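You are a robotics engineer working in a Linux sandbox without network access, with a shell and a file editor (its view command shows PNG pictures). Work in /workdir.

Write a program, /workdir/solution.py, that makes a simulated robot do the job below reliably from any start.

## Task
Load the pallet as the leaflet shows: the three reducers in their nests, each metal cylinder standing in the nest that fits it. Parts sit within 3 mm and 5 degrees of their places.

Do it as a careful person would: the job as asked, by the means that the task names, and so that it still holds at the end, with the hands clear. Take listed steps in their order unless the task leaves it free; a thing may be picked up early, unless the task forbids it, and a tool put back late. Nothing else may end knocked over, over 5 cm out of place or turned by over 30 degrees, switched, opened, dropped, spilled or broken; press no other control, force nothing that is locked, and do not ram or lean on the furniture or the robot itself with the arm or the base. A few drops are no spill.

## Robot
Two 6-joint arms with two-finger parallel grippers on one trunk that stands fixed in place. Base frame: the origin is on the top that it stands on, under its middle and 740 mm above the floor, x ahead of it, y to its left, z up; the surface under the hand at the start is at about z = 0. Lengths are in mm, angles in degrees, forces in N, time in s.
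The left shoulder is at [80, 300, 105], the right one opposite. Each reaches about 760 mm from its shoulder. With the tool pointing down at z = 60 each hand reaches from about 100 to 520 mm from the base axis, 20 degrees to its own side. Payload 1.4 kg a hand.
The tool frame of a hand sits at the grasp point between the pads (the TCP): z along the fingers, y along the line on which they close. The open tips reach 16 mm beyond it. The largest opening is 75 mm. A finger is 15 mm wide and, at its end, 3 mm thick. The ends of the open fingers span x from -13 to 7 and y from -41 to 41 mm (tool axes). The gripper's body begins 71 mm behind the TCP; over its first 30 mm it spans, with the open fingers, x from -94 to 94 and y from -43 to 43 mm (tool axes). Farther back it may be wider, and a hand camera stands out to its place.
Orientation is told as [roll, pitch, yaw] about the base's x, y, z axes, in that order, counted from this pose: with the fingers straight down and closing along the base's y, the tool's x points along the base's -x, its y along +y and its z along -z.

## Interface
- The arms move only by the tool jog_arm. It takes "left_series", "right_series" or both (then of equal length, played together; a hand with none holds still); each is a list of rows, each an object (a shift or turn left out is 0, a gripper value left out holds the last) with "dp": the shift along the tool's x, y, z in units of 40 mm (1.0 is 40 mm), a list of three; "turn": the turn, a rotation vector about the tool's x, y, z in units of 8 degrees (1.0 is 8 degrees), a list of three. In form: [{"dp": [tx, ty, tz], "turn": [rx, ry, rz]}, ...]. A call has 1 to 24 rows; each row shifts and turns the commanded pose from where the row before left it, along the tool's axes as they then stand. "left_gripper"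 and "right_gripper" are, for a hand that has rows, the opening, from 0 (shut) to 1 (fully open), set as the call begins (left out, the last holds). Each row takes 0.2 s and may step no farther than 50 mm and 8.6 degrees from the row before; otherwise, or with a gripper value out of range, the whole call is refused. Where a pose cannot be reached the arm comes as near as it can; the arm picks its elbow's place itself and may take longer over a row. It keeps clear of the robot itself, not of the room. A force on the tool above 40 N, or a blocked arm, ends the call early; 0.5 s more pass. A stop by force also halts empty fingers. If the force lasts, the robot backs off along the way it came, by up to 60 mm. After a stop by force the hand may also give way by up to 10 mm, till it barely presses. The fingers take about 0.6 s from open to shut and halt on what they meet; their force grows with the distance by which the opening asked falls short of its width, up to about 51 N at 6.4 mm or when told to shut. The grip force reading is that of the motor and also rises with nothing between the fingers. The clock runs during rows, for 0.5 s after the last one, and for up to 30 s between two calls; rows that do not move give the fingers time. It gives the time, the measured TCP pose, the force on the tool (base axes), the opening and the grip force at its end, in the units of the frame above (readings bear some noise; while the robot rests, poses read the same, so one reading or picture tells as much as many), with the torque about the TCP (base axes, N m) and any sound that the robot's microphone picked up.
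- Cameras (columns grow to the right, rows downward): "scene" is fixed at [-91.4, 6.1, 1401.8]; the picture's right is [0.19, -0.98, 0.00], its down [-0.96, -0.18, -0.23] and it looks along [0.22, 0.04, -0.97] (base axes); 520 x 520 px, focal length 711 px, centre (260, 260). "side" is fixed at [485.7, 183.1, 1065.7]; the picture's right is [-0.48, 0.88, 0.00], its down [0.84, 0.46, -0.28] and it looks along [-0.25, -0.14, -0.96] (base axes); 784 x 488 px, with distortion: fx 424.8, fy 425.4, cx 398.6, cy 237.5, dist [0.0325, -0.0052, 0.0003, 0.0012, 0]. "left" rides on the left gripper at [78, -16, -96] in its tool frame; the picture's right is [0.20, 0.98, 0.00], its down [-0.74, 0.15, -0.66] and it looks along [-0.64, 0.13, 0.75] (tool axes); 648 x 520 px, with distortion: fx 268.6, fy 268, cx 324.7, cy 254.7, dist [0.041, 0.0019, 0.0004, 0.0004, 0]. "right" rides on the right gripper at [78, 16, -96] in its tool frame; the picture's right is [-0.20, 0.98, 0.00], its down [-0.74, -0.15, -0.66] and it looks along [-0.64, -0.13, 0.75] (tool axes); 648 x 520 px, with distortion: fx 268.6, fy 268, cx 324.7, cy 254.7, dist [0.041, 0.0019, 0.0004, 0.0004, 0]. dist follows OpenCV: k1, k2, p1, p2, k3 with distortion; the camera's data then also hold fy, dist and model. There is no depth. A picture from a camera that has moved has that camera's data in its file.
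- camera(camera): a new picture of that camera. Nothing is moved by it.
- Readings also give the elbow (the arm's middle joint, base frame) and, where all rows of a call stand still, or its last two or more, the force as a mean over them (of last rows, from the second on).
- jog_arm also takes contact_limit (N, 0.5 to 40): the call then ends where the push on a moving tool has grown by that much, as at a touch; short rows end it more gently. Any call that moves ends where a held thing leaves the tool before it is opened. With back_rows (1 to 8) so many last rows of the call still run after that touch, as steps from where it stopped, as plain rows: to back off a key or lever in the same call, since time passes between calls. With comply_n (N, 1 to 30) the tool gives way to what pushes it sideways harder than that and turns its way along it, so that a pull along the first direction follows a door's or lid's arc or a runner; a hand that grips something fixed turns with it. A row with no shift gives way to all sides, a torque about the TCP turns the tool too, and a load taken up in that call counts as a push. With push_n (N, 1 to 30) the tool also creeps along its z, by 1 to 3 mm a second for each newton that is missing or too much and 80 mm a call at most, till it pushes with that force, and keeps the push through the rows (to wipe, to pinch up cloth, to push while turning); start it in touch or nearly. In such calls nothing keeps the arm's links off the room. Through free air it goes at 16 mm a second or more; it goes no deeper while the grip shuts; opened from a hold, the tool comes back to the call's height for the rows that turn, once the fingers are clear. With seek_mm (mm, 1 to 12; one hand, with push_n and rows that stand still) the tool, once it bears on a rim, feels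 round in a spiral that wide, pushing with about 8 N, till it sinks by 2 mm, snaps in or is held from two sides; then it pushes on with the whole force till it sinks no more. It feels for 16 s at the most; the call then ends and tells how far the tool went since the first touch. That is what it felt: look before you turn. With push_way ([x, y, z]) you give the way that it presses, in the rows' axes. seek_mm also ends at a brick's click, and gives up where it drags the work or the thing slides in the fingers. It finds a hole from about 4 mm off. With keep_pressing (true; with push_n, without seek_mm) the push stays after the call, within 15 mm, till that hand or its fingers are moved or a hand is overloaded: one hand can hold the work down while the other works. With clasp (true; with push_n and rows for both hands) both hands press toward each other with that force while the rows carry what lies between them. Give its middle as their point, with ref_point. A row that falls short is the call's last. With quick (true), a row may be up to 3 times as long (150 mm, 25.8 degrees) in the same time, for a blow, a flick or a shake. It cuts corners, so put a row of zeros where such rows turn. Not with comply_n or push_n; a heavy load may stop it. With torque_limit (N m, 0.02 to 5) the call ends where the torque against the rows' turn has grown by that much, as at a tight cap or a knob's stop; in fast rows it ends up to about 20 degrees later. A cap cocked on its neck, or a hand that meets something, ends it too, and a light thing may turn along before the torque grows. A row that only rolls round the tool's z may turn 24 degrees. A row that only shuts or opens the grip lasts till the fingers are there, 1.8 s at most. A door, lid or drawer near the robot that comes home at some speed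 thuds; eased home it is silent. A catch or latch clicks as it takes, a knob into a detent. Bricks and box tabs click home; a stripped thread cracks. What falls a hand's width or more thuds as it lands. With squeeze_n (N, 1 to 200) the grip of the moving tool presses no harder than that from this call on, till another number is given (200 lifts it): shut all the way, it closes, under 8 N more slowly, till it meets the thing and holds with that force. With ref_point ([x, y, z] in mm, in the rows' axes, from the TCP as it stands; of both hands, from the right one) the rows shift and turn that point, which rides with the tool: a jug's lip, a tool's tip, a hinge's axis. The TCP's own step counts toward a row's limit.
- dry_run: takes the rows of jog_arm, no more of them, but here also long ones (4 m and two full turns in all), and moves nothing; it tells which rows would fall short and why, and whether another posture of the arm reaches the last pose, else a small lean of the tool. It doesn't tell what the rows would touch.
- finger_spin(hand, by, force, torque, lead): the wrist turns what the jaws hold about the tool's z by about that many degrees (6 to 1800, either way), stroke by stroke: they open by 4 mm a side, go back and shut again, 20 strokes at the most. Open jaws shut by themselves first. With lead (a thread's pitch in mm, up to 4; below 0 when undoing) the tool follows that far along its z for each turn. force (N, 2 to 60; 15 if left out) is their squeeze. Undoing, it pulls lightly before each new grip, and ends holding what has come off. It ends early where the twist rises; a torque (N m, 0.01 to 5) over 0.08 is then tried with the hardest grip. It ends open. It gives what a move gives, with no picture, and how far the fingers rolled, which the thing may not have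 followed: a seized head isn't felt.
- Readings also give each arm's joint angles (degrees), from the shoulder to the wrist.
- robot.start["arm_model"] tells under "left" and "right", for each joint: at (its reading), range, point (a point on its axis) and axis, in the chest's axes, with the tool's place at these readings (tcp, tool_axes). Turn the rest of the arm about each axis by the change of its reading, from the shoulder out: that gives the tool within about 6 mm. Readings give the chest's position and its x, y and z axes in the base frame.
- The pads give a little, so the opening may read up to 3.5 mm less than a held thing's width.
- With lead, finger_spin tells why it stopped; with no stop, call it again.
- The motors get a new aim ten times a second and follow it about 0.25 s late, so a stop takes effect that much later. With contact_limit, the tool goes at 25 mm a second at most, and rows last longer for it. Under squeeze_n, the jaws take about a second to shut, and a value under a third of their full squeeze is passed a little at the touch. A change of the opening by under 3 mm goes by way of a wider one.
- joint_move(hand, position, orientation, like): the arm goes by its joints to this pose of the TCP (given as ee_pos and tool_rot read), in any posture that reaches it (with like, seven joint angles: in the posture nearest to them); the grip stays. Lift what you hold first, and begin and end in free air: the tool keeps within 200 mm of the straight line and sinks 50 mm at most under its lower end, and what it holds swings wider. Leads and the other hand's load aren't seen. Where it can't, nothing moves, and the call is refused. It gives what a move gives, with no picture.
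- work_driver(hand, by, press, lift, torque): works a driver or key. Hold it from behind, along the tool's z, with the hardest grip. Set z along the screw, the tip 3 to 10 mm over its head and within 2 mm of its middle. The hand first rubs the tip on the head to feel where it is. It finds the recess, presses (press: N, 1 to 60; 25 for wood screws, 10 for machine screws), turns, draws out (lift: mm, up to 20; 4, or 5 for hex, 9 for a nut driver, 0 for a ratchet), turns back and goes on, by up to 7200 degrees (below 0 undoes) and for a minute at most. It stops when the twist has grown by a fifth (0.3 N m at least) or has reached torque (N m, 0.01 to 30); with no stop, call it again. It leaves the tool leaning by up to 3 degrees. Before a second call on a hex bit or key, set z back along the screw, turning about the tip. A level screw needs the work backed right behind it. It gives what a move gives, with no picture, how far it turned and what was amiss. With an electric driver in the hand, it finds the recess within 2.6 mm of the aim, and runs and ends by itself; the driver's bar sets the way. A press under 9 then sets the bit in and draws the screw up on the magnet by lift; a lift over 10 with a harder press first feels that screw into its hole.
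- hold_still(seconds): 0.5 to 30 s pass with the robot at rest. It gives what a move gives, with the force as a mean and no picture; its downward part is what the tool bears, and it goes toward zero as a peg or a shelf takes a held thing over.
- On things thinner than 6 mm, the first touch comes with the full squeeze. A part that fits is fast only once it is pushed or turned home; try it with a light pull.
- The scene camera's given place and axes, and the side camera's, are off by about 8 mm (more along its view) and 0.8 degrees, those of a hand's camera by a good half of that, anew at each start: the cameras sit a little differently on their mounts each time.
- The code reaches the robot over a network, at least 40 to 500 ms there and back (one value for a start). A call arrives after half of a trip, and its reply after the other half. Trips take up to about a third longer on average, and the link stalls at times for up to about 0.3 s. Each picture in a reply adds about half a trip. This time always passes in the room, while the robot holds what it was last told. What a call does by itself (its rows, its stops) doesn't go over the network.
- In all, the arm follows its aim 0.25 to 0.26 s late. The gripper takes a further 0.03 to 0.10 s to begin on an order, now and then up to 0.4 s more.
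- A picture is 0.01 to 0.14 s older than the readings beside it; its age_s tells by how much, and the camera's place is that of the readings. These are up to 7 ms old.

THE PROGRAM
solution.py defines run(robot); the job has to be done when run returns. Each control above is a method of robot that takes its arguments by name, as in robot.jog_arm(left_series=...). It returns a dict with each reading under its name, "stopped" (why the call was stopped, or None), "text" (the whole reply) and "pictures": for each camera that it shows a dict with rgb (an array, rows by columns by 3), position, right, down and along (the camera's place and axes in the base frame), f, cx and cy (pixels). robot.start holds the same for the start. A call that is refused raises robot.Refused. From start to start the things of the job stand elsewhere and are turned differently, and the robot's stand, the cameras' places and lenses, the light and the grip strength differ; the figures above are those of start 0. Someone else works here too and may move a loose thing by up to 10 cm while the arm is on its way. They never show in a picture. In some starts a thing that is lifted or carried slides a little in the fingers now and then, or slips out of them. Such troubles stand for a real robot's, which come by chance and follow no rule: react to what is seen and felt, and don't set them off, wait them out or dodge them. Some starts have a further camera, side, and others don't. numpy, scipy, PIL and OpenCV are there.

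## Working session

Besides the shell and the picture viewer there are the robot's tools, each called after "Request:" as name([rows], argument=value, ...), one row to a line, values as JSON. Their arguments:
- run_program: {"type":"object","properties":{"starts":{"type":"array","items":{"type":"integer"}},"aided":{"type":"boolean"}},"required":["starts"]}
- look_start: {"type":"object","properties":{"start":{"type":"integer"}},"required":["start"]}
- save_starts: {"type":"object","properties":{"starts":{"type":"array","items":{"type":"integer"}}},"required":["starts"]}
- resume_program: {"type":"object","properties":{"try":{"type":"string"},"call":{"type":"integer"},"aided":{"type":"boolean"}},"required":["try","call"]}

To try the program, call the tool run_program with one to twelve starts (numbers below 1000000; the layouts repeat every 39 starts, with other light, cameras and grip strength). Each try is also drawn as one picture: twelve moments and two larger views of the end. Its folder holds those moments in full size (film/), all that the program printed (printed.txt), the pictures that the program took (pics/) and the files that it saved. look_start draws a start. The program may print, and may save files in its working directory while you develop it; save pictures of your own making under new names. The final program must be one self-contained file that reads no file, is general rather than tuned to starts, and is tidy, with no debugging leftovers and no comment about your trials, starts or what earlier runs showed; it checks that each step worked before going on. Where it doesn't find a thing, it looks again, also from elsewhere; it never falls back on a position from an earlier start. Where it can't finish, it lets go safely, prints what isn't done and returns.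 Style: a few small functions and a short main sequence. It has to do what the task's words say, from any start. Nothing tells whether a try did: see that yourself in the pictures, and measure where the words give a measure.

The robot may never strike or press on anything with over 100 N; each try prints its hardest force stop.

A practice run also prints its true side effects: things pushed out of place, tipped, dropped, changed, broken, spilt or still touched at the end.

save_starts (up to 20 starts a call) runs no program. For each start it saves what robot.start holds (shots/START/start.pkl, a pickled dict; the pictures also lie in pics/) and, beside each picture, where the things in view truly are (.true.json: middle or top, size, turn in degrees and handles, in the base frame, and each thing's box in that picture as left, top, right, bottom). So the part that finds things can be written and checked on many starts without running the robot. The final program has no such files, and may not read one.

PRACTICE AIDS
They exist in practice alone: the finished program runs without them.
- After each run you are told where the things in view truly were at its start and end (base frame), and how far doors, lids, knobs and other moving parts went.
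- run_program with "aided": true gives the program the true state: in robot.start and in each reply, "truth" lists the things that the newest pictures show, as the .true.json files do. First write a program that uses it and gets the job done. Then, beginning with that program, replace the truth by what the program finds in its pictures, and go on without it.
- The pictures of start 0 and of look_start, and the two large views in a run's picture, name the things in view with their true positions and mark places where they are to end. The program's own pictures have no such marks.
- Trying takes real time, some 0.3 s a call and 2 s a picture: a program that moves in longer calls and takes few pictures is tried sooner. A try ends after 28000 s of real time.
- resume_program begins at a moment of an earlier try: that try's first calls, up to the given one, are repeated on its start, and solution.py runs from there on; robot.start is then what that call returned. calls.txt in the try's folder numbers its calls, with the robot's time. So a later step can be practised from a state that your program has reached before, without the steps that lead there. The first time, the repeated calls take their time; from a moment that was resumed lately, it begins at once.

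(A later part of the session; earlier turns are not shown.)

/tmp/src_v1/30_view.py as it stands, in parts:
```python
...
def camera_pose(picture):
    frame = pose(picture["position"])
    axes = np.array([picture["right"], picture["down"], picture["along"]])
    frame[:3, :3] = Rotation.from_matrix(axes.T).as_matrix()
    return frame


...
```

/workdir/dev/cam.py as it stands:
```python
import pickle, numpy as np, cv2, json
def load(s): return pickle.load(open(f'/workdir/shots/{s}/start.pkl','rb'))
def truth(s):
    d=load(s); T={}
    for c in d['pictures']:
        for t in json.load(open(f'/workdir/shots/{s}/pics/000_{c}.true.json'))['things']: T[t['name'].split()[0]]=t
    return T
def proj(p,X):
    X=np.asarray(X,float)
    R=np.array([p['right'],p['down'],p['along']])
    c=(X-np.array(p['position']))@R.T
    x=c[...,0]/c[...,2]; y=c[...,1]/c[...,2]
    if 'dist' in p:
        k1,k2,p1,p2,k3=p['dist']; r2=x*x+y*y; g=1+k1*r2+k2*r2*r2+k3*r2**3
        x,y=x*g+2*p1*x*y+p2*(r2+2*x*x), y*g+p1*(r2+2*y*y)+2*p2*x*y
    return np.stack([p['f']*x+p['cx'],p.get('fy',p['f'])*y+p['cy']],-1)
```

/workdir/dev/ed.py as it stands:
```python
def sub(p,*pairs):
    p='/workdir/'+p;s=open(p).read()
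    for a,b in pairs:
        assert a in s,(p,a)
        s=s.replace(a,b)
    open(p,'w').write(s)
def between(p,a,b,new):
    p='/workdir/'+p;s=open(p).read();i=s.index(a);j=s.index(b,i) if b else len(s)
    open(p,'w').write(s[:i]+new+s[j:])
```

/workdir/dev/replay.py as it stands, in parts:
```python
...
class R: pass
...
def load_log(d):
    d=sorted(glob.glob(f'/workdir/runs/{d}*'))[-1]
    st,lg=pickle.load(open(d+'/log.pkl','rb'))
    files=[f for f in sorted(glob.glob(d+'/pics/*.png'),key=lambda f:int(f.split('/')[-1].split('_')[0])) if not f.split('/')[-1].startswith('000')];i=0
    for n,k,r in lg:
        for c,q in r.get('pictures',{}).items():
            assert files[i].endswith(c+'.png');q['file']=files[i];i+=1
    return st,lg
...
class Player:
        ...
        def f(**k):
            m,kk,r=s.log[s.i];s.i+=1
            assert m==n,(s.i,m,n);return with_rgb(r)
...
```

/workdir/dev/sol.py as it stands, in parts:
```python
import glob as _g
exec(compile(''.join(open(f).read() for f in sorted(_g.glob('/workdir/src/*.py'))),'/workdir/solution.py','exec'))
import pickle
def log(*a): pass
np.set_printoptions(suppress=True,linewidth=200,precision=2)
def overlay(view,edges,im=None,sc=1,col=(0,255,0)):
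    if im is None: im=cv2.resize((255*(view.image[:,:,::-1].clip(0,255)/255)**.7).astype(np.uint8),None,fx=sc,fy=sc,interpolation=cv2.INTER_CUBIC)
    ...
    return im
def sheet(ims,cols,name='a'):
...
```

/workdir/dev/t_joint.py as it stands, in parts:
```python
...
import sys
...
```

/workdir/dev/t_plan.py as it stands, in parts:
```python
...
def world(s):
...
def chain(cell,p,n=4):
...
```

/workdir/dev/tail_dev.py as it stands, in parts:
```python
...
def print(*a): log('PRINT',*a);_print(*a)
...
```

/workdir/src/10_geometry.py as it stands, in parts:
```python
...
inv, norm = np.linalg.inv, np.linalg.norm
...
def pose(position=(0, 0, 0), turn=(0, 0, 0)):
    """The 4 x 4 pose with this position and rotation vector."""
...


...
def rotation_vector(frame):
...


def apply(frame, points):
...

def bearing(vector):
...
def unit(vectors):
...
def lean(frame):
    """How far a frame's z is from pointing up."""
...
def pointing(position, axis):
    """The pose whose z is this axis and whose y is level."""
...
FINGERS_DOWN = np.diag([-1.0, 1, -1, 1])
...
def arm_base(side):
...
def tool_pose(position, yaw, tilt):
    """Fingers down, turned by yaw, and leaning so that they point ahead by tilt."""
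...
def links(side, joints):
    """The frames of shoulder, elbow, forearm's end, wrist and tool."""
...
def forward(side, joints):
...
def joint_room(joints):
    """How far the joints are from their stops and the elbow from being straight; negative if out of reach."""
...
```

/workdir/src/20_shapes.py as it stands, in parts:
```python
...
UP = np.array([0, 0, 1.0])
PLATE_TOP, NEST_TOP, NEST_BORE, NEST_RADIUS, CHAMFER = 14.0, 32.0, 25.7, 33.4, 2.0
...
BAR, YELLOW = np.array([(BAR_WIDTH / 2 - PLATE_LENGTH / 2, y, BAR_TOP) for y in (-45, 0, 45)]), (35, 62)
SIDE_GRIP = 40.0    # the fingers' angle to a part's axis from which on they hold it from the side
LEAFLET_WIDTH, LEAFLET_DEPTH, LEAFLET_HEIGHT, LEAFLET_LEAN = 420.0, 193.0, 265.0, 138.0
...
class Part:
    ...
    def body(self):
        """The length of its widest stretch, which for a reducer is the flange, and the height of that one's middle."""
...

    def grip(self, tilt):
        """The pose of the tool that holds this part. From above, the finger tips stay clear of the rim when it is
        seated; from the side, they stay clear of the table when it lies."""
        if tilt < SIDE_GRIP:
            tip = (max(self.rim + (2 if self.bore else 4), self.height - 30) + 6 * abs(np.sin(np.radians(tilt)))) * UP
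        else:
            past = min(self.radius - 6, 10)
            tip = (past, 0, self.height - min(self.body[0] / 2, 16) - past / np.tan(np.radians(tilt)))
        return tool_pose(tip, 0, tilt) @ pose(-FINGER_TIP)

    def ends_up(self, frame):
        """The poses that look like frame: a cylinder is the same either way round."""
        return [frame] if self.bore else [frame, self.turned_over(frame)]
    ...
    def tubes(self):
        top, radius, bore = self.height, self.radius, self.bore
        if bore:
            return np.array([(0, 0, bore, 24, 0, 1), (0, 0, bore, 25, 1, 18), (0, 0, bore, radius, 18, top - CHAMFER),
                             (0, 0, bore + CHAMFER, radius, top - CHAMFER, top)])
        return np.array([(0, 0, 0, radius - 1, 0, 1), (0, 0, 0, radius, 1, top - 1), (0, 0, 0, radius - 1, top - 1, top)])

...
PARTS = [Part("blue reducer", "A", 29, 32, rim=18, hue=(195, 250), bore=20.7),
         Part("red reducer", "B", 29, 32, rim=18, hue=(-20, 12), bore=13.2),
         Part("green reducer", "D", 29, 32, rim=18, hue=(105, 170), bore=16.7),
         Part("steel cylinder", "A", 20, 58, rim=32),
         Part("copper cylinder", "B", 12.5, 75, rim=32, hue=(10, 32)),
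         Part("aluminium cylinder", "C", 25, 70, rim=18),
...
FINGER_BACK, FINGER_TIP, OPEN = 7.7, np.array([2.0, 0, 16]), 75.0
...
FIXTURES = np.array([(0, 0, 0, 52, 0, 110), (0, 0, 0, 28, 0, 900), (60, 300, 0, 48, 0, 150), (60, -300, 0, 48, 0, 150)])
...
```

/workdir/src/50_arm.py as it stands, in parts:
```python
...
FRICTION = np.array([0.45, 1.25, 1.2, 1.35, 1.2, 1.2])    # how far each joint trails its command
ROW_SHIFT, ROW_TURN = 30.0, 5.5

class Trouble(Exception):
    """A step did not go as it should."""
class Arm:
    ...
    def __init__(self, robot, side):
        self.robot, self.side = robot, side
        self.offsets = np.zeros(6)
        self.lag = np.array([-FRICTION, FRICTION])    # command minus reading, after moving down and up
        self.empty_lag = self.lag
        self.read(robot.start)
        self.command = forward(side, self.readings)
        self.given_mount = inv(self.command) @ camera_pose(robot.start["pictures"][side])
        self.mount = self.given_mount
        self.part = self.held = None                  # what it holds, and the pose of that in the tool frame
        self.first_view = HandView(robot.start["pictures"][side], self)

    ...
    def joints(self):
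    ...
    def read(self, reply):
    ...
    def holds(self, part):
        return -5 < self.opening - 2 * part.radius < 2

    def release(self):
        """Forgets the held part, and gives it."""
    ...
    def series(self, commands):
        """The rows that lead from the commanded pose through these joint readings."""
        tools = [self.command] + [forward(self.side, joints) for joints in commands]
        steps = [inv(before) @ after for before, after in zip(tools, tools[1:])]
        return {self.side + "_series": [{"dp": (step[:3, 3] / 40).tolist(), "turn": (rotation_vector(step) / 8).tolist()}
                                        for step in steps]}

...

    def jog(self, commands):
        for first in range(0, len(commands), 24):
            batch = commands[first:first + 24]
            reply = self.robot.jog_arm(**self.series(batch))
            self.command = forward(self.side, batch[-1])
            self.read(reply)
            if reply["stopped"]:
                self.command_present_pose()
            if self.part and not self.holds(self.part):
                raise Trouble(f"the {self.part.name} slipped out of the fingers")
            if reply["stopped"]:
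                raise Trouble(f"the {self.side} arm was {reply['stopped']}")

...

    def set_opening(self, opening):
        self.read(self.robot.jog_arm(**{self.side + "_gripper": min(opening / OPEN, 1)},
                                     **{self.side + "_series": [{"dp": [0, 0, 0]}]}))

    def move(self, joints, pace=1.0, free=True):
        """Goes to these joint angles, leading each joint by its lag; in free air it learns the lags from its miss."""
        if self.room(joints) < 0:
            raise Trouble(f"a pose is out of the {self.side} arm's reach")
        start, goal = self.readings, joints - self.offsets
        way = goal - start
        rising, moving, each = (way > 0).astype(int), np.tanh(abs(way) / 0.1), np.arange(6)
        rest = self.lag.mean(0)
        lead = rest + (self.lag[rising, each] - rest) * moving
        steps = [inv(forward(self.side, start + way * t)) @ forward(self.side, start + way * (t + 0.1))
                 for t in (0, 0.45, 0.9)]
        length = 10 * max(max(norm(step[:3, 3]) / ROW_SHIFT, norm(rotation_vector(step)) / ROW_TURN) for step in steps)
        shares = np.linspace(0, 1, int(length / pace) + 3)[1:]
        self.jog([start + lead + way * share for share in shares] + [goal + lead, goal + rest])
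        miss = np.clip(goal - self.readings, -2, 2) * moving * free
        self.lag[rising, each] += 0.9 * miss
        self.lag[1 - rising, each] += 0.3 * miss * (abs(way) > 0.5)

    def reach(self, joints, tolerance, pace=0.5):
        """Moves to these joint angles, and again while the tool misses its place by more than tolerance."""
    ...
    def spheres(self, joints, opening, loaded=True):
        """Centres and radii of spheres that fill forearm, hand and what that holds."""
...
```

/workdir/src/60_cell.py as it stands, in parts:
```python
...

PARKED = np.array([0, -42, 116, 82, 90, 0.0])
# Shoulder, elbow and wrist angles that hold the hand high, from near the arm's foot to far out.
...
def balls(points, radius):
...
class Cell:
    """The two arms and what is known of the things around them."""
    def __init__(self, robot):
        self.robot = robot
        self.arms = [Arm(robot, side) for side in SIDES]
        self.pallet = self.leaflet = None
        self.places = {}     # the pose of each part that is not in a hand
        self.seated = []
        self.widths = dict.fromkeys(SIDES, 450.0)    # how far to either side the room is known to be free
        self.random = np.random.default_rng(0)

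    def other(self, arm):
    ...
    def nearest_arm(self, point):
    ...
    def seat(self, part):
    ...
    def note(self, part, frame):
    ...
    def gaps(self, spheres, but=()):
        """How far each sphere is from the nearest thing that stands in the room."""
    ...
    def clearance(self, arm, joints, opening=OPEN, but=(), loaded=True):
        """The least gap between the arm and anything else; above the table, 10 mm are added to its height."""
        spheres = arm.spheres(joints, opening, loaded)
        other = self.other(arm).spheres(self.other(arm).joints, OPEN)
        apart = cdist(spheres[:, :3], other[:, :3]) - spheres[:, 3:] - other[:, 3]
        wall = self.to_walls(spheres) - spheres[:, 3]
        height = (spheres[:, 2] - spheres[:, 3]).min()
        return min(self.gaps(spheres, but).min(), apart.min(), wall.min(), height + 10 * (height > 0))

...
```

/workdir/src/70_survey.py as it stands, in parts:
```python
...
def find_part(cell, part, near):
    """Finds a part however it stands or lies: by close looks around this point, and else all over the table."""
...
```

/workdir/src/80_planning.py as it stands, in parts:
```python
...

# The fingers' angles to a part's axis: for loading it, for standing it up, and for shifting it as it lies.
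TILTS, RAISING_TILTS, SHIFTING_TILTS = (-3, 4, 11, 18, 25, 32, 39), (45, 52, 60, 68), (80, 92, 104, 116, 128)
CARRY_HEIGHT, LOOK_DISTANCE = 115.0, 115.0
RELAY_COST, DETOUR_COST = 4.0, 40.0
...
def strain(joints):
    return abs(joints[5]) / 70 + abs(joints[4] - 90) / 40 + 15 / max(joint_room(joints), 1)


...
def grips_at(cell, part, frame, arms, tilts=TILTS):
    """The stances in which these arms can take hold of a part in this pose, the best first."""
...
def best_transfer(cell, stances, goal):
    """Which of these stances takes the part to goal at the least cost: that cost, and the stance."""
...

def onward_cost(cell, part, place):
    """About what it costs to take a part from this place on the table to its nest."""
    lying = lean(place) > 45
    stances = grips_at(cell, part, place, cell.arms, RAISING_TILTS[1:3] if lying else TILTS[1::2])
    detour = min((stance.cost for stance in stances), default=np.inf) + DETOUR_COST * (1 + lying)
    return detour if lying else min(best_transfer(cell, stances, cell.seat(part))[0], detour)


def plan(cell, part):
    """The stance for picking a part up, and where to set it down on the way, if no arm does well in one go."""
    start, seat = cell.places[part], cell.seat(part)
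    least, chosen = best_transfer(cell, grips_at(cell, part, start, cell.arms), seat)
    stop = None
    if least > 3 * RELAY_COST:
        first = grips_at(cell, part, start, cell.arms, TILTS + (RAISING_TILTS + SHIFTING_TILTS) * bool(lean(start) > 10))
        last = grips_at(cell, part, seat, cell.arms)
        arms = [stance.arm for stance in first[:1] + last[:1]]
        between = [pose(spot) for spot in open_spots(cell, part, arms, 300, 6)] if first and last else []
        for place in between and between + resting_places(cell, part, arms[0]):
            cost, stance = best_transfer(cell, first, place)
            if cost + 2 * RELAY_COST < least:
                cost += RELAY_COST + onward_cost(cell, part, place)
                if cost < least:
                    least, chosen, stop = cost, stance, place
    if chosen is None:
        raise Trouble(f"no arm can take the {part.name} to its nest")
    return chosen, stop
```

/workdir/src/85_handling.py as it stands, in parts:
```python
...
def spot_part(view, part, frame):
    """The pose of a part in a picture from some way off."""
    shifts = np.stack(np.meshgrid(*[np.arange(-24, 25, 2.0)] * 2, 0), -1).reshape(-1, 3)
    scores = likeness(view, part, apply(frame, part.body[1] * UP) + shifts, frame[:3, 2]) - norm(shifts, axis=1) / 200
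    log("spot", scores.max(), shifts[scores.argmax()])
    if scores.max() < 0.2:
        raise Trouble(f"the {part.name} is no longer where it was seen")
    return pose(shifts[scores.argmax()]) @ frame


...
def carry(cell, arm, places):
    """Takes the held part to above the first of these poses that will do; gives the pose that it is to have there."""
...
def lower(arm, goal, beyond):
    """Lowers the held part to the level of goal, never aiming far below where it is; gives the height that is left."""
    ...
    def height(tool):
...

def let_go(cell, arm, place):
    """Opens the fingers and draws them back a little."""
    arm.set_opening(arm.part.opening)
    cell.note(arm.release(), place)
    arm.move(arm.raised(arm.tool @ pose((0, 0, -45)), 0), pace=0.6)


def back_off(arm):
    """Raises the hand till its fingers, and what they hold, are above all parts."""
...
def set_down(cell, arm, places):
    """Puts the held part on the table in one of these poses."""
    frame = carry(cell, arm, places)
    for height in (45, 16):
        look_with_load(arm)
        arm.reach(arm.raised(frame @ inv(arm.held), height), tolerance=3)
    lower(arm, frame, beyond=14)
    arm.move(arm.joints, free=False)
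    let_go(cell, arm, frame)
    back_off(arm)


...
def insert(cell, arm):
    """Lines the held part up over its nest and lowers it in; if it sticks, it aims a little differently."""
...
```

View /workdir/runs/016_start10/film.png

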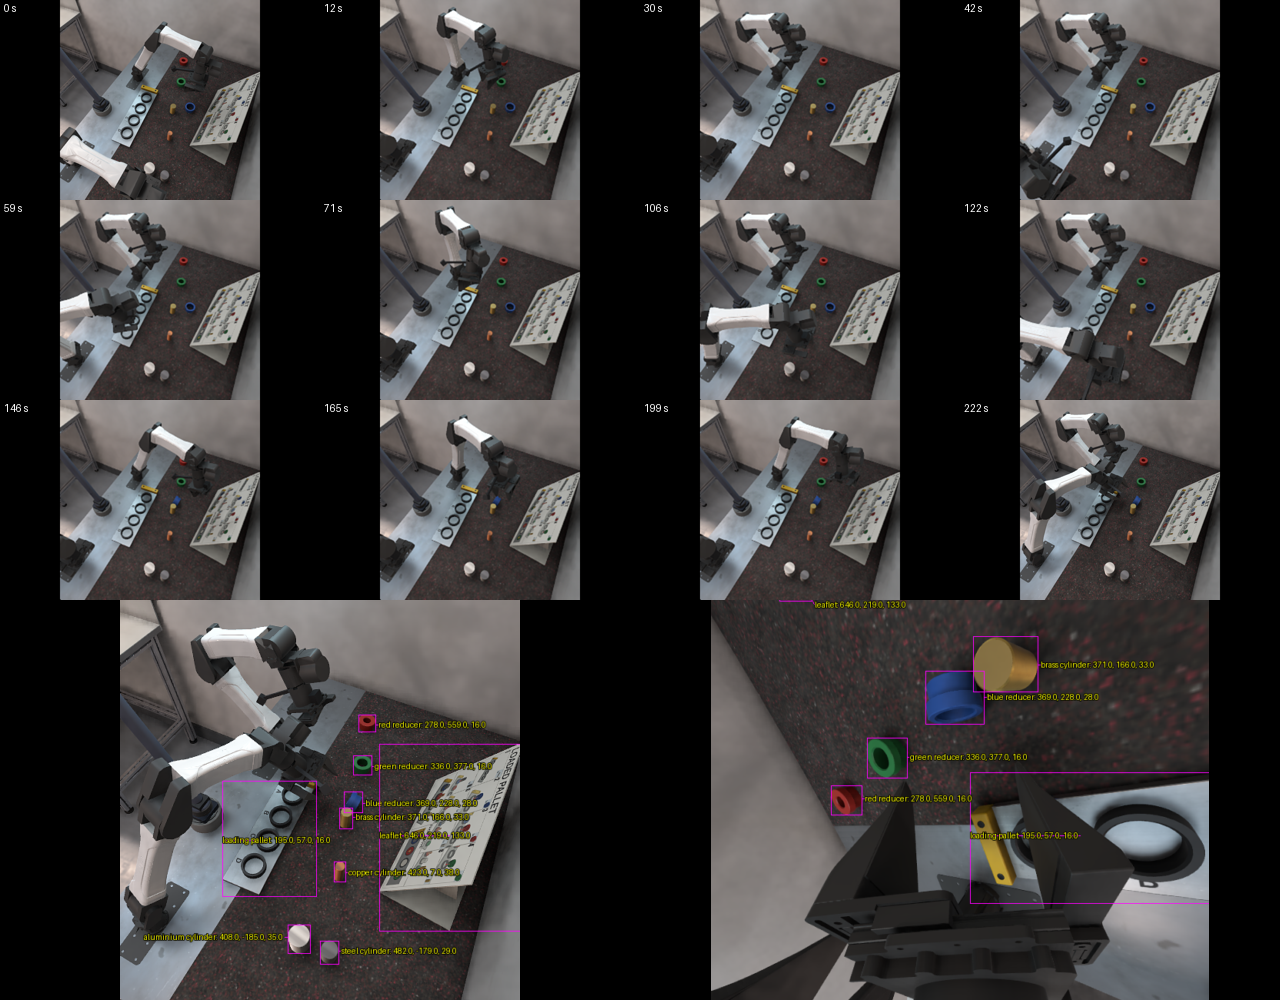

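```bash
cd /workdir/dev && python3 t_joint.py 016_start6 left 190 240 | cut -c1-200; echo; python3 t_joint.py 016_start10 right 166 180 | cut -c1-200; grep -n "" ../runs/016_start6/calls.txt | sed -n 186,236p | cut -c1-90 | awk 'NR%3==1' ; python3 - <<'E'
from replay import *
for d,ids in (('016_start6',(195,197,201,223,225,226,227,232,233)),('016_start10',(170,171,173,174))):
    st,lg=load_log(d)
    for i in ids:
        if i<=len(lg):
            n,k,r=lg[i-1];print(d,i,n,[l for l in r['text'].split('\n') if not re.match('(left|right)_|time|chest',l)] if (re:=__import__('re')) else 0, r.get('left_joint angles'), r.get('right_joint angles'))
E
```

```text
195 moved [ 70.96  32.33 -29.72 -21.72   0.99] lead-q [ 0.51  0.78 -1.08 -1.16  0.7 ] rest-q [-0.22 -0.42 -0.16  0.31 -0.5 ]
197 moved [-1.45 12.16 -6.62 -5.29 -1.34] lead-q [-0.64  1.01 -1.06 -1.69 -1.07] rest-q [ 0.06 -0.14 -0.18 -0.21 -0.12]
199 moved [ 0.7   3.68 -1.15 -3.03  0.2 ] lead-q [ 0.46  1.27 -1.12 -1.64  0.86] rest-q [-0.17  0.07 -0.25 -0.   -0.06]
200 moved [-0.08  3.01 -1.64 -1.58  0.1 ] lead-q [-0.51  2.   -1.39 -1.68  0.71] rest-q [-0.11  0.7  -0.51 -0.04 -0.09]
201 moved [-0.04  0.09 -0.09  0.01 -0.09] lead-q [-0.07  2.59 -1.54 -0.71  0.22] rest-q [-0.08  1.07 -0.59 -0.08  0.01]
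202 moved [-0.01  0.25 -0.35  0.1  -0.01] lead-q [ 0.15  2.94 -1.32 -0.96  0.84] rest-q [-0.06  1.22 -0.32 -0.19  0.03]
204 moved [-0.03  0.01  0.33 -0.95  0.03] lead-q [-0.32  1.45  0.84 -0.99  0.62] rest-q [-0.13  1.14 -0.14  0.61 -0.02]
205 moved [-0.03 -0.04  0.1  -0.05 -0.12] lead-q [-0.27  2.44  0.98  2.35  0.37] rest-q [-0.11  1.18 -0.07  0.95  0.11]
206 moved [ 0.    0.    0.02 -0.02  0.  ] lead-q [-0.11  2.79  1.06  3.03  1.07] rest-q [-0.11  1.21 -0.01  1.41  0.13]
208 moved [0. 0. 0. 0. 0.] lead-q [-0.23  1.86  1.41  3.54  0.93] rest-q [-0.16  1.27  0.21  1.69  0.15]
209 moved [ 0.    0.08 -0.16  0.18  0.01] lead-q [-0.42  2.91  1.84  3.89  1.13] rest-q [-0.16  1.21  0.55  1.87  0.18]
210 moved [-0.   -0.02  0.04 -0.01 -0.  ] lead-q [-0.45  2.22  2.23  4.27  1.15] rest-q [-0.17  1.25  0.72  2.13  0.22]
212 moved [ 0.02 -0.08  0.15 -0.08  0.05] lead-q [-0.26  1.11  2.53  4.72  1.06] rest-q [-0.2   1.3   0.83  2.38  0.21]
213 moved [0. 0. 0. 0. 0.] lead-q [-0.57  2.86  2.83  5.16  0.92] rest-q [-0.2   1.3   1.03  2.68  0.23]
214 moved [0. 0. 0. 0. 0.] lead-q [-0.6   2.93  3.13  5.59  0.94] rest-q [-0.22  1.34  1.18  2.89  0.25]
216 moved [-0.03  0.01 -0.08  0.16 -0.01] lead-q [-0.35 -0.3   3.56  5.85  0.84] rest-q [-0.19  1.34  1.46  2.93  0.28]
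217 moved [-0.   -0.02  0.05 -0.03 -0.  ] lead-q [-0.34  2.58  3.92  6.14  1.18] rest-q [-0.19  1.39  1.68  3.1   0.3 ]
218 moved [ 0.01  0.03  0.01 -0.03  0.01] lead-q [-0.35  2.83  4.28  6.48  1.22] rest-q [-0.21  1.38  1.85  3.28  0.32]
220 moved [-0.    0.03 -0.08  0.15  0.01] lead-q [-0.42 -0.57  4.87  6.65  0.6 ] rest-q [-0.25  1.23  2.26  3.29  0.31]
221 moved [-0.   -0.04  0.13 -0.09 -0.  ] lead-q [-0.69 -0.44  5.31  6.85  0.83] rest-q [-0.26  1.23  2.51  3.48  0.31]
222 moved [0.03 0.   0.01 0.08 0.03] lead-q [-0.74 -0.1   5.75  7.11  0.85] rest-q [-0.31  1.2   2.8   3.52  0.29]
225 moved [ -0.36  -0.7  -11.19  16.48   0.3 ] lead-q [-0.56 -0.89 -0.45  3.08  1.17] rest-q [ 0.02  1.27  2.64 -0.62  0.09]
226 moved [-0.06  0.5  -4.22  5.83 -0.02] lead-q [0.06 3.   0.45 0.5  0.08] rest-q [ 0.06  0.82  3.7  -3.33  0.1 ]
229 moved [  0.53 -72.79  56.74  27.25   2.16] lead-q [-0.06  0.55  1.65  3.15  0.24] rest-q [-0.15  2.51 -1.18  0.09 -1.1 ]
230 moved [-26.35  31.45 -25.29  -6.13   9.49] lead-q [-0.07  2.96 -1.21 -1.05  2.91] rest-q [0.71 1.56 1.   2.59 1.94]
[53.57 -8.57 95.37 67.56 99.28 41.27]

170 moved [ 54.5   58.07 -34.33 -28.1   10.61] lead-q [-2.56 -0.85 -0.62  0.02  0.34] rest-q [-0.33  1.57 -2.09 -1.15  0.77]
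171 moved [ 17.78  18.66 -10.82  -9.73   3.49] lead-q [-0.25  2.3  -3.05 -0.8   0.67] rest-q [-0.37  1.21 -2.16  0.38 -0.39]
173 moved [-0.1   0.38 -0.82  0.06 -0.02] lead-q [ -1.87  13.1   -5.48 -11.79   3.34] rest-q [ -2.    11.78  -4.01 -10.71   2.44]
[ 70.5   33.2   72.07  47.1  103.21 -99.41]
186:186 324.6 s dry_run
189:189 325.6 s dry_run
192:192 326.5 s dry_run
195:195 338.7 s jog_arm
198:198 341.9 s camera
201:201 347.2 s jog_arm
204:204 350.8 s jog_arm
207:207 353.0 s camera
210:210 356.1 s jog_arm
213:213 358.5 s jog_arm
216:216 360.9 s jog_arm
219:219 363.1 s camera
222:222 366.2 s jog_arm
225:225 370.4 s jog_arm
228:228 374.6 s jog_arm
231:231 384.1 s camera
016_start6 195 jog_arm ["left joints allow a turn about the tool's z of: [110.0, -120.0]"] [80.7, 13.9, 0.0, 88.2, 35.3, 88.5, -3.7] [0.3, -42.5, 0.0, 116.2, 81.9, 90.0, 0.1]
016_start6 197 jog_arm ["left joints allow a turn about the tool's z of: [110.0, -120.0]"] [79.3, 26.1, 0.0, 81.5, 30.1, 87.1, -5.3] [0.3, -42.5, 0.0, 116.2, 81.9, 90.0, 0.1]
016_start6 201 jog_arm ["left joints allow a turn about the tool's z of: [110.0, -20.0]"] [79.8, 32.9, 0.0, 78.5, 25.5, 87.2, -4.8] [0.1, -42.5, 0.0, 116.2, 81.9, 90.7, 0.1]
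016_start6 223 camera ['taken'] None None
016_start6 225 jog_arm ["left joints allow a turn about the tool's z of: [110.0, -120.0]", 'stopped in row 7 (left hand): the held thing left the tool; the commanded pose is now the measured one'] [79.4, 32.3, 0.0, 67.7, 41.2, 87.4, -5.3] [-0.1, -42.5, 0.0, 116.3, 82.0, 90.9, 0.1]
016_start6 226 jog_arm ["left joints allow a turn about the tool's z of: [110.0, -120.0]"] [79.4, 32.8, 0.0, 63.6, 47.0, 87.4, -5.3] [-0.1, -42.5, 0.0, 116.3, 81.9, 91.0, 0.1]
016_start6 227 jog_arm ["left joints allow a turn about the tool's z of: [110.0, -120.0]"] [79.4, 32.8, 0.0, 63.9, 46.5, 87.6, -5.3] [-0.1, -42.5, 0.0, 116.3, 82.0, 91.1, -0.2]
016_start10 170 jog_arm ["right joints allow a turn about the tool's z of: [200.0, -40.0]"] [2.3, -42.8, 0.0, 116.5, 80.8, 89.2, -2.1] [52.8, 14.1, 0.0, 83.9, 56.6, 99.7, -74.3]
016_start10 171 jog_arm ["right joints allow a turn about the tool's z of: [0.0, -10.0]"] [2.4, -42.7, 0.0, 116.5, 80.8, 89.2, -2.1] [70.6, 32.9, 0.0, 72.8, 47.1, 103.2, -99.4]
016_start10 173 jog_arm ['right hand out of reach, approached as far as the arm can: row 1 (row 1: the arm would meet the other arm; short by 11.0 mm and 2.0 degrees)', "right joints allow a turn about the tool's z of: [0.0, -10.0]"] [2.4, -42.7, 0.0, 116.5, 80.8, 89.2, -2.1] [70.5, 33.2, 0.0, 72.0, 47.2, 103.2, -99.5]
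```

```bash
cd /workdir/dev && ls ../runs/016_start6/film; cat m.py | head -12; python3 - <<'E'
from replay import *
st,lg=load_log('016_start6')
for i in (195,197,199,200,201,202,204,206,210,214,218,222,224):
    n,k,r=lg[i-1];print(i,r['left_ee_pos'],r['left_tool_rot'],r['left_ft_force'],r['left_wrist_torque'],r['left_elbow'],r['text'].split('\n')[-1][-40:])
E
sed -n '/PLAN copper/,+3p' ../runs/016_start6/trace.txt
```

```text
00_0s.png
01_18s.png
02_42s.png
03_58s.png
04_86s.png
05_124s.png
06_150s.png
07_190s.png
08_227s.png
09_268s.png
10_333s.png
11_385s.png
import sys,cv2,numpy as np
# usage: m.py out cols scale files...
out,cols,sc=sys.argv[1],int(sys.argv[2]),float(sys.argv[3])
ims=[]
for f in sys.argv[4:]:
    im=cv2.imread(f); im=cv2.resize(im,None,fx=sc,fy=sc,interpolation=cv2.INTER_AREA if sc<1 else cv2.INTER_CUBIC)
    cv2.putText(im,f.split('/')[-1][:-4],(4,16),0,.5,(0,255,255),1); ims.append(im)
H=max(i.shape[0] for i in ims);W=max(i.shape[1] for i in ims)
ims=[cv2.copyMakeBorder(i,0,H-i.shape[0],0,W-i.shape[1],0) for i in ims]
while len(ims)%cols: ims.append(ims[0]*0)
cv2.imwrite('/workdir/view/'+out+'.png',np.vstack([np.hstack(ims[i:i+cols]) for i in range(0,len(ims),cols)]))
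195 [133.7, -160.2, 162.2] [1.8, -42.6, -85.7] [-0.7, 0.6, -0.8] [-0.01, -0.01, 0.01] [72.9, 218.1, 360.9]  0.0], [0.0, 1.0, 0.0], [0.0, 0.0, 1.0]]
197 [152.3, -209.0, 118.2] [1.9, -42.4, -86.4] [0.0, 0.4, -1.0] [0.03, -0.01, 0.0] [84.9, 166.0, 342.1]  0.0], [0.0, 1.0, 0.0], [0.0, 0.0, 1.0]]
199 [148.9, -225.6, 100.3] [1.6, -42.9, -86.3] [0.6, 1.8, -0.8] [0.0, 0.0, 0.01] [86.0, 151.0, 334.0]  0.0], [0.0, 1.0, 0.0], [0.0, 0.0, 1.0]]
200 [152.0, -237.1, 87.6] [1.7, -43.1, -86.2] [-0.2, 1.1, -0.1] [0.0, 0.03, 0.01] [89.1, 139.0, 327.0]  0.0], [0.0, 1.0, 0.0], [0.0, 0.0, 1.0]]
201 [152.2, -237.4, 87.4] [1.7, -43.1, -86.3] [-0.4, 2.8, -0.9] [-0.03, 0.01, -0.02] [89.1, 139.0, 327.0]  0.0], [0.0, 1.0, 0.0], [0.0, 0.0, 1.0]]
202 [152.5, -238.4, 87.2] [1.7, -43.1, -86.3] [-0.3, 1.9, 0.3] [0.02, 0.02, -0.02] [89.1, 138.0, 325.9]  0.0], [0.0, 1.0, 0.0], [0.0, 0.0, 1.0]]
204 [153.2, -240.3, 87.1] [1.8, -43.7, -86.3] [-0.4, 0.7, 0.1] [-0.07, -0.02, 0.02] [89.1, 138.0, 325.9]  0.0], [0.0, 1.0, 0.0], [0.0, 0.0, 1.0]]
206 [153.1, -240.1, 86.8] [1.7, -43.7, -86.3] [-0.1, 0.2, -0.5] [-0.06, -0.03, -0.01] [89.1, 138.0, 325.9]  0.0], [0.0, 1.0, 0.0], [0.0, 0.0, 1.0]]
210 [153.1, -240.0, 86.7] [1.7, -43.6, -86.3] [0.0, 0.1, 0.0] [-0.04, 0.0, 0.0] [89.1, 138.0, 325.9]  0.0], [0.0, 1.0, 0.0], [0.0, 0.0, 1.0]]
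214 [153.0, -239.7, 86.6] [1.8, -43.6, -86.4] [0.0, 1.6, 0.6] [-0.09, 0.0, 0.0] [89.1, 138.0, 325.9]  0.0], [0.0, 1.0, 0.0], [0.0, 0.0, 1.0]]
218 [153.1, -239.4, 86.3] [1.8, -43.5, -86.4] [0.5, -0.4, 0.5] [-0.09, 0.01, 0.01] [89.1, 138.0, 325.9]  0.0], [0.0, 1.0, 0.0], [0.0, 0.0, 1.0]]
222 [152.8, -238.7, 85.6] [1.8, -43.3, -86.4] [-0.4, -2.4, 1.3] [-0.1, 0.03, 0.01] [89.0, 139.0, 325.9]  0.0], [0.0, 1.0, 0.0], [0.0, 0.0, 1.0]]
224 [152.5, -238.5, 85.3] [1.7, -43.3, -86.4] [-0.2, -2.3, 0.9] [-0.09, 0.0, 0.0] [89.0, 139.0, 325.9]  0.0], [0.0, 1.0, 0.0], [0.0, 0.0, 1.0]]
[193] PLAN copper cylinder left 10.20 39.00 None
[196] spot 0.51 [ 14.0 -20.0   0.0]
[196] pick 1.00 [ 170.9 -232.3    8.7] 0.00
[196]     miss [-11.2   7.4 113.4]
```

View /workdir/runs/016_start6/film.png

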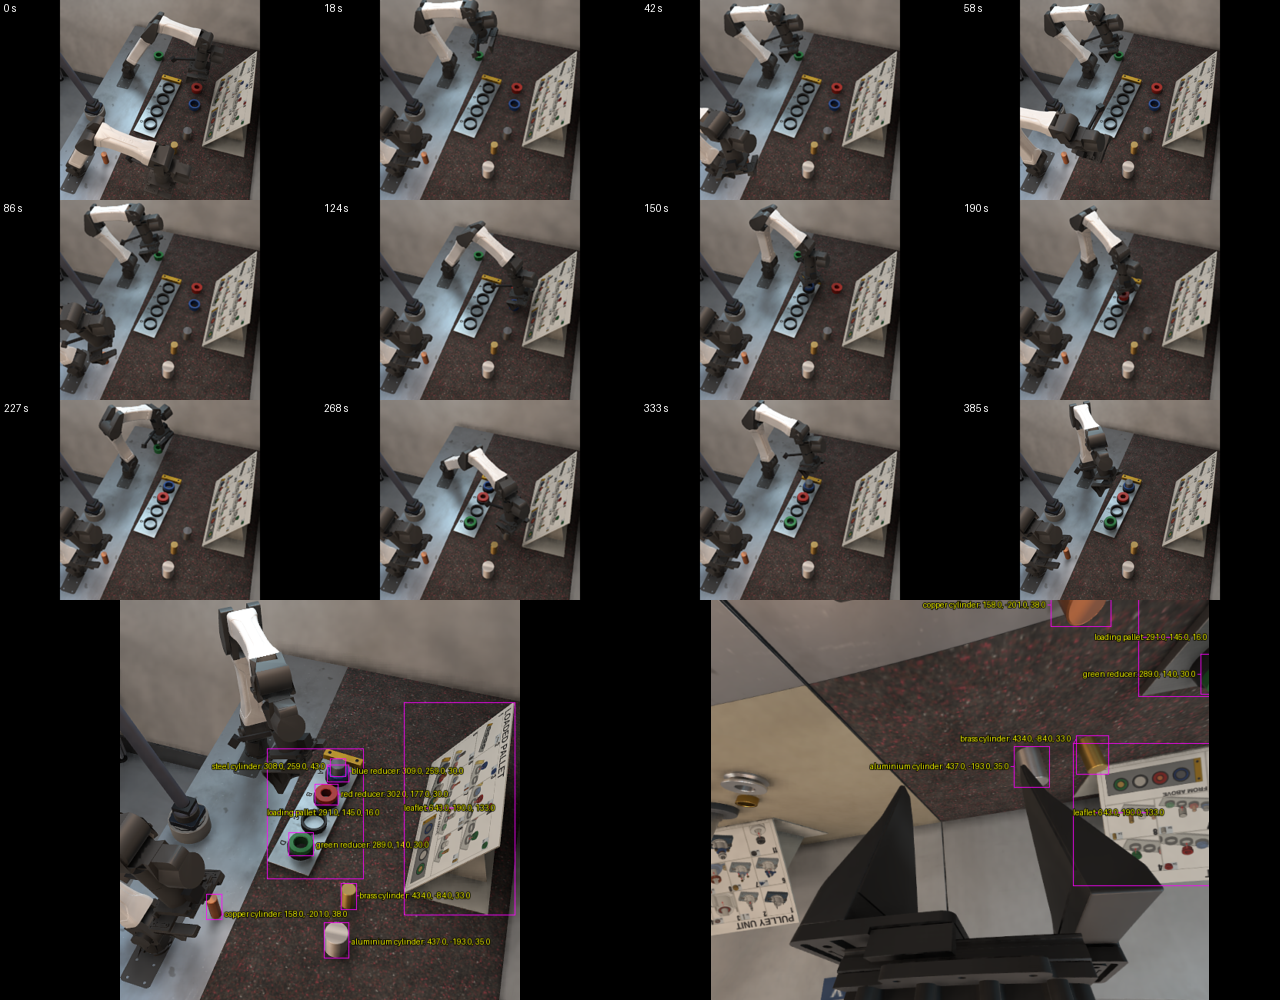

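```bash
cd /workdir/dev && OMP_NUM_THREADS=1 python3 - <<'E'
from replay import *
for d,ids in (('016_start6',(197,199,200,202,210,222)),('016_start10',(170,171,173))):
    st,lg=load_log(d);r=R();r.start=st;cell=Cell(r)
    for i in ids:
        for a in cell.arms:a.read(lg[i-1][2])
        L,Rr=[a.spheres(a.joints,a.opening) for a in cell.arms]
        D=cdist(L[:,:3],Rr[:,:3])-L[:,3:]-Rr[:,3];k=np.unravel_index(D.argmin(),D.shape)
        a=cell.arms[d=='016_start10'];S=a.spheres(a.joints,a.opening)
        g=[(np.maximum(np.hypot(S[:,0]-x,S[:,1]-y)-rad,S[:,2]-top)-S[:,3]).min() for x,y,_,rad,_,top in FIXTURES]
        o=cell.other(a);sh,el=links(o.side,o.joints)[:2];U=np.linspace(sh[:3,3],el[:3,3],8)
        print(d,i,round(D.min()),k,L[k[0]],Rr[k[1]],'fix',np.round(g),'upper',(cdist(S[:,:3],U)-S[:,3:]).min().round())
print([f[:3,3] for f in links('left',PARKED)])
for q in ([0,-42,116,82,90,0],[0,-42,80,82,90,0],[0,-50,70,82,90,0],[0,-30,60,82,90,0]):print(q,[f[:3,3].round() for f in links('left',np.array(q))])
E
```

```text
016_start6 197 11 (np.int64(155), np.int64(64)) [ 166.4  -230.74  232.88    0.  ] [ 167.48 -237.86  241.01    0.  ] fix [ 79.  39. 138.  48.] upper 90.0
016_start6 199 5 (np.int64(149), np.int64(62)) [ 171.36 -244.3   216.75    0.  ] [ 170.19 -249.62  216.64    0.  ] fix [ 86.  34. 127.  33.] upper 73.0
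016_start6 200 4 (np.int64(149), np.int64(60)) [ 174.34 -255.33  204.15    0.  ] [ 174.23 -257.76  201.41    0.  ] fix [ 96.  34. 127.  21.] upper 66.0
016_start6 202 4 (np.int64(149), np.int64(60)) [ 174.81 -256.67  203.75    0.  ] [ 174.5  -258.88  201.      0.  ] fix [ 97.  34. 126.  21.] upper 65.0
016_start6 210 3 (np.int64(149), np.int64(60)) [ 175.34 -257.26  203.42    0.  ] [ 174.53 -258.96  200.83    0.  ] fix [ 99.  35. 126.  20.] upper 65.0
016_start6 222 3 (np.int64(149), np.int64(60)) [ 174.93 -256.59  202.24    0.  ] [ 174.63 -259.05  200.54    0.  ] fix [ 98.  34. 126.  19.] upper 65.0
016_start10 170 176 (np.int64(136), np.int64(152)) [231.82 228.39 293.56   0.  ] [310.21  71.29 284.28   0.  ] fix [185. 151. 276. 161.] upper 337.0
016_start10 171 24 (np.int64(134), np.int64(6)) [216.64 229.61 265.35   0.  ] [222.5  161.27 273.1   45.  ] fix [146.  80. 117. 127.] upper 166.0
016_start10 173 23 (np.int64(134), np.int64(6)) [216.51 229.62 265.42   0.  ] [223.88 162.73 274.58  45.  ] fix [148.  81. 117. 126.] upper 167.0
[array([ 80., 300., 105.]), array([-96.65, 300.  , 301.19]), array([122.32, 300.  , 426.4 ]), array([152.42, 300.  , 358.79]), array([179.86, 300.  , 188.98])]
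[0, -42, 116, 82, 90, 0] [array([ 80., 300., 105.]), array([-97., 300., 301.]), array([122., 300., 426.]), array([152., 300., 359.]), array([180., 300., 189.])]
[0, -42, 80, 82, 90, 0] [array([ 80., 300., 105.]), array([-97., 300., 301.]), array([  7., 300., 531.]), array([ 71., 300., 494.]), array([193., 300., 373.])]
[0, -50, 70, 82, 90, 0] [array([ 80., 300., 105.]), array([-122.,  300.,  275.]), array([-95., 300., 525.]), array([-22., 300., 510.]), array([131., 300., 432.])]
[0, -30, 60, 82, 90, 0] [array([ 80., 300., 105.]), array([-52., 300., 334.]), array([ 19., 300., 576.]), array([ 87., 300., 548.]), array([225., 300., 445.])]
```

```bash
cd /workdir && python3 - <<'E'
import sys;sys.path.insert(0,'/workdir/dev')
from ed import *
# arm: command in joints, rows always short enough, refusals and shortfalls are troubles, bounded lags
sub('src/50_arm.py',
('''        self.command = forward(side, self.readings)
        self.given_mount = inv(self.command) @ camera_pose(robot.start["pictures"][side])''','''        self.command = self.readings
        self.given_mount = inv(self.tool) @ camera_pose(robot.start["pictures"][side])'''),
('''        tools = [self.command] + [forward(self.side, joints) for joints in commands]''','''        tools = [forward(self.side, joints) for joints in [self.command, *commands]]'''),
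('''        return -5 < self.opening - 2 * part.radius < 2''','''        return 2 * (BARREL if part.bore else part.radius) - 5 < self.opening < 2 * part.radius + 2'''))
between('src/50_arm.py','    def jog(self','    def set_opening','''    def rows_needed(self, start, goal):
        tools = [forward(self.side, joints) for joints in np.linspace(start, goal, 4)]
        steps = [inv(before) @ after for before, after in zip(tools, tools[1:])]
        return 3 * max(max(norm(step[:3, 3]) / ROW_SHIFT, norm(rotation_vector(step)) / ROW_TURN) for step in steps)

    def jog(self, commands):
        """Commands these joint readings, one row each where a row can step that far."""
        commands = [row for pair in zip([self.command] + commands, commands)
                    for row in np.linspace(*pair, int(self.rows_needed(*pair) / 1.4) + 2)[1:]]
        for first in range(0, len(commands), 24):
            reply = self.robot.jog_arm(**self.series(commands[first:first + 24]))
            self.command = commands[first:first + 24][-1]
            self.read(reply)
            stopped = reply["stopped"] or ("out of reach" in reply["text"] and "stopped short of its goal")
            if stopped:
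                self.command_present_pose()
            if self.part and not self.holds(self.part):
                raise Trouble(f"the {self.part.name} slipped out of the fingers")
            if stopped:
                raise Trouble(f"the {self.side} arm was {stopped}")

    def command_present_pose(self):
        """After a stop the commanded pose is unknown, so it is set anew."""
        self.command = self.readings + self.lag.mean(0)
        tool = forward(self.side, self.command)
        angles = Rotation.from_matrix((tool @ FINGERS_DOWN)[:3, :3]).as_euler("xyz", degrees=True)
        with suppress(self.robot.Refused):
            self.read(self.robot.joint_move(hand=self.side, position=tool[:3, 3].tolist(), orientation=angles.tolist(),
                                            like=np.insert(self.readings, 2, 0).tolist()))

''')
between('src/50_arm.py','        steps = [inv(forward(self.side, start + way * t))','        self.jog([start','''        shares = np.linspace(0, 1, int(self.rows_needed(start, goal) / pace) + 3)[1:]
''')
sub('src/50_arm.py',('''        self.lag[1 - rising, each] += 0.3 * miss * (abs(way) > 0.5)
''','''        self.lag[1 - rising, each] += 0.3 * miss * (abs(way) > 0.5)
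        self.lag = self.lag.clip(-MOST_LAG, MOST_LAG)
'''),('ROW_SHIFT, ROW_TURN = 30.0, 5.5','MOST_LAG, ROW_SHIFT, ROW_TURN = 5.0, 30.0, 5.5'))
sub('src/60_cell.py',('PARKED = np.array([0, -42, 116, 82, 90, 0.0])','PARKED = np.array([0, -42, 85, 82, 90, 0.0])'),
('''        other = self.other(arm).spheres(self.other(arm).joints, OPEN)
        apart = cdist(spheres[:, :3], other[:, :3]) - spheres[:, 3:] - other[:, 3]''','''        other = self.parked_spheres[self.other(arm)]
        apart = cdist(spheres[:, :3], other[:, :3]) - spheres[:, 3:] - other[:, 3] - 45'''),
('''        self.pallet = self.leaflet = None''','''        self.parked_spheres = {arm: arm.spheres(PARKED, OPEN) for arm in self.arms}
        self.pallet = self.leaflet = None'''),
('''"""The least gap between the arm and anything else; above the table, 10 mm are added to its height."""''','''"""The least gap between the arm and anything else, the other arm being parked; the table counts as 10 mm lower."""'''))
sub('src/20_shapes.py',('SIDE_GRIP = 40.0 ','BARREL = 25.0       # radius of a reducer\'s narrow end\nSIDE_GRIP = 40.0 '),
('(0, 0, bore, 24, 0, 1), (0, 0, bore, 25, 1, 18), (0, 0, bore, radius, 18, top - CHAMFER),\n                             (0','(0, 0, bore, BARREL - 1, 0, 1), (0, 0, bore, BARREL, 1, self.rim),\n                             (0, 0, bore, radius, self.rim, top - CHAMFER), (0'))
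between('src/20_shapes.py','    def grip(self','        return tool_pose(tip','''    def grip(self, tilt):
        """The pose of the tool that holds this part. From above, the finger tips stay clear of the rim when it is
        seated; from the side, they stay clear of the table when it lies; from below, they stay clear of a flange."""
        sine, cosine = np.sin(np.radians(tilt)), np.cos(np.radians(tilt))
        if abs(tilt) < SIDE_GRIP:
            tip = (max(self.rim + (2 if self.bore else 4), self.height - 30) + 6 * abs(sine)) * UP
        elif abs(tilt) < 130:
            past = min(self.radius - 6, 10) / abs(sine)
            tip = (past * sine, 0, self.height - min(self.body[0] / 2, 16) - past * cosine)
        else:
            tip = (6 * sine, 0, 12)
''')
sub('src/80_planning.py',('''# The fingers' angles to a part's axis: for loading it, for standing it up, and for shifting it as it lies.
TILTS, RAISING_TILTS, SHIFTING_TILTS = (-3, 4, 11, 18, 25, 32, 39), (45, 52, 60, 68), (80, 92, 104, 116, 128)''',
'''# The fingers' angles to a part's axis: for loading it, for standing it up, and for any other handling after a fall.
TILTS, RAISING_TILTS = (-3, 4, 11, 18, 25, 32, 39), (45, 52, 60, 68, -45, -52)
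OTHER_TILTS = (80, 92, 104, 116, 128, 136, -64, -76, -88, -100, -112, -124, -134)'''),
('(RAISING_TILTS + SHIFTING_TILTS)','(RAISING_TILTS + OTHER_TILTS)'),
('''    return abs(joints[5]) / 70 + abs(joints[4] - 90) / 40 + 15 / max(joint_room(joints), 1)''',
'''    return max(abs(joints[0]) - 55, 0) / 8 + abs(joints[4] - 90) / 40 + abs(joints[5]) / 70 + 15 / max(joint_room(joints), 1)'''))
between('src/80_planning.py','def onward_cost','def plan','''def onward_cost(cell, part, place):
    """About what it costs to take a part from this place on the table to its nest."""
    if lean(place) > 45:
        stances = grips_at(cell, part, place, [cell.nearest_arm(place[:3, 3])], RAISING_TILTS[:3])
        return best_transfer(cell, stances, pose((*place[:2, 3], 0)))[0] + 2 * DETOUR_COST
    stances = grips_at(cell, part, place, cell.arms, TILTS[1::2])
    return min([best_transfer(cell, stances, cell.seat(part))[0]] + [stance.cost + DETOUR_COST for stance in stances])


''')
sub('src/85_handling.py',('np.arange(-24, 25, 2.0)','np.arange(-36, 37, 2.0)'),('norm(shifts, axis=1) / 200','norm(shifts, axis=1) / 300'),
('''    let_go(cell, arm, frame)
    back_off(arm)
''','''    part = let_go(cell, arm, frame)
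    back_off(arm)
    if lean(frame) > 45:
        find_part(cell, part, frame[:3, 3])
'''),('''    cell.note(arm.release(), place)
''','''    cell.note(arm.release(), place)
'''))
sub('src/85_handling.py',('''    frame = carry(cell, arm, places)
    for height''','''    part, frame = arm.part, carry(cell, arm, places)
    for height'''),('    part = let_go(cell','    let_go(cell'))
E
cat > dev/t_lying2.py <<'E'
from t_plan import *
def case(s):
    cell=world(s);rng=np.random.default_rng(s+100);k=rng.choice([0,1,2]);p=PARTS[k]
    for q in PARTS[:k]:cell.note(q,cell.seat(q));cell.seated.append(q)
    home=cell.places[p][:3,3] if s%3 else cell.seat(p)[:3,3]*(1,1,0)
    for _ in range(1000):
        mid=home+np.r_[rng.normal(size=2)*(40 if s%3 else 70),p.radius];h=rng.uniform(0,6.3);ax=np.array([np.cos(h),np.sin(h),0.22*(s%2)])
        if s%4==0: ax=-UP;mid[2]=7
        f=pointing(mid,unit(ax))@pose(-p.body[1]*UP)
        if cell.gaps(balls(apply(f,np.linspace(0,p.height,5)[:,None]*UP),p.radius),[p]).min()>-2:break
    cell.note(p,f);a=cell.nearest_arm(mid);d=(mid-arm_base(a.side))[:2]
    return cell,p,f'{s:2d} {p.name[:6]} lean={lean(f):.0f} r={norm(d):.0f} head={(np.degrees(h)-bearing(d))%360:.0f} gap={cell.gaps(balls(apply(f,np.linspace(0,p.height,5)[:,None]*UP),p.radius),[p]).min():.0f}'
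if __name__=='__main__':
  for s in range(int(sys.argv[1]),39,int(sys.argv[2])):
    t0=time.time();cell,p,txt=case(s);print(txt,chain(cell,p),f'{time.time()-t0:.0f}s',flush=True)
E
cd dev; export OMP_NUM_THREADS=1; (timeout 570 python3 t_lying2.py 0 2 > /tmp/p0.txt 2>&1 &  timeout 570 python3 t_lying2.py 1 2 > /tmp/p1.txt 2>&1; wait); sort -n /tmp/p0.txt /tmp/p1.txt
```

```text
 0 green  lean=180 r=457 head=186 gap=62  l-134:8/5L l45:9/3 l18:2/3 44s
 1 blue r lean=78 r=440 head=250 gap=45  l39:16/4 13s
 2 red re lean=90 r=356 head=53 gap=153  l104:8/4L l39:15/4 34s
 3 red re lean=78 r=255 head=308 gap=12  l52:13/4 l18:2/4 30s
 4 green  lean=180 r=414 head=50 gap=32  l-134:7/6L l52:21/4 l18:2/3 34s
 5 blue r lean=78 r=526 head=189 gap=77  l-45:7/7 r18:2/6 12s
 6 red re lean=90 r=201 head=157 gap=10  l-45:13/6 l18:2/4 26s
 7 blue r lean=78 r=195 head=271 gap=9  l-76:15/4L l39:9/4 33s
 8 blue r lean=180 r=388 head=124 gap=28  FAIL 3s
 9 red re lean=78 r=183 head=28 gap=-0  r52:14/5 r18:2/3 32s
10 red re lean=90 r=381 head=127 gap=176  l39:13/6 20s
11 red re lean=78 r=248 head=244 gap=10  l52:11/4 l18:2/3 32s
12 blue r lean=180 r=212 head=336 gap=32  l-134:9/12L l39:16/3 29s
13 blue r lean=78 r=420 head=255 gap=52  l39:11/5 11s
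14 blue r lean=90 r=518 head=286 gap=33  l-88:9/3L l39:8/4 39s
15 red re lean=78 r=256 head=254 gap=-0  r-45:11/6 r18:2/3 22s
16 blue r lean=180 r=359 head=319 gap=100  l-134:7/10L r-45:10/6 l18:2/4 38s
17 blue r lean=78 r=203 head=235 gap=18  l-45:9/6 l18:2/4 28s
18 red re lean=90 r=385 head=264 gap=22  l116:7/5L l39:12/3 39s
19 red re lean=78 r=491 head=11 gap=131  l104:7/4L l39:9/4 35s
20 blue r lean=180 r=262 head=201 gap=49  FAIL 4s
21 blue r lean=78 r=220 head=330 gap=45  l45:9/3 l18:2/4 28s
22 green  lean=90 r=239 head=28 gap=37  l104:7/4L l45:8/3 l18:2/4 55s
23 blue r lean=78 r=381 head=48 gap=38  l92:7/4L l39:9/4 41s
24 green  lean=180 r=159 head=321 gap=7  FAIL 1s
25 red re lean=78 r=399 head=26 gap=142  l92:7/4L l39:12/4 40s
26 blue r lean=90 r=441 head=55 gap=73  l92:8/4L l39:10/4 38s
27 red re lean=78 r=129 head=35 gap=33  l52:8/4 l18:2/3 26s
28 green  lean=180 r=354 head=147 gap=12  l-134:17/4L l39:15/5 29s
29 red re lean=78 r=347 head=241 gap=183  l32:7/4 1s
30 green  lean=90 r=158 head=31 gap=6  l80:8/4L l45:8/3 l18:2/3 53s
31 red re lean=78 r=261 head=1 gap=66  l52:12/4 l18:2/4 30s
32 green  lean=180 r=356 head=296 gap=105  l-134:6/12L l52:9/4 l18:2/4 41s
33 red re lean=78 r=308 head=305 gap=39  r39:14/5 28s
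34 green  lean=90 r=265 head=235 gap=184  l39:8/4 18s
35 red re lean=78 r=203 head=339 gap=51  l45:8/4 l18:2/3 30s
36 green  lean=180 r=290 head=160 gap=25  FAIL 4s
37 red re lean=78 r=201 head=226 gap=69  l39:8/4 1s
```

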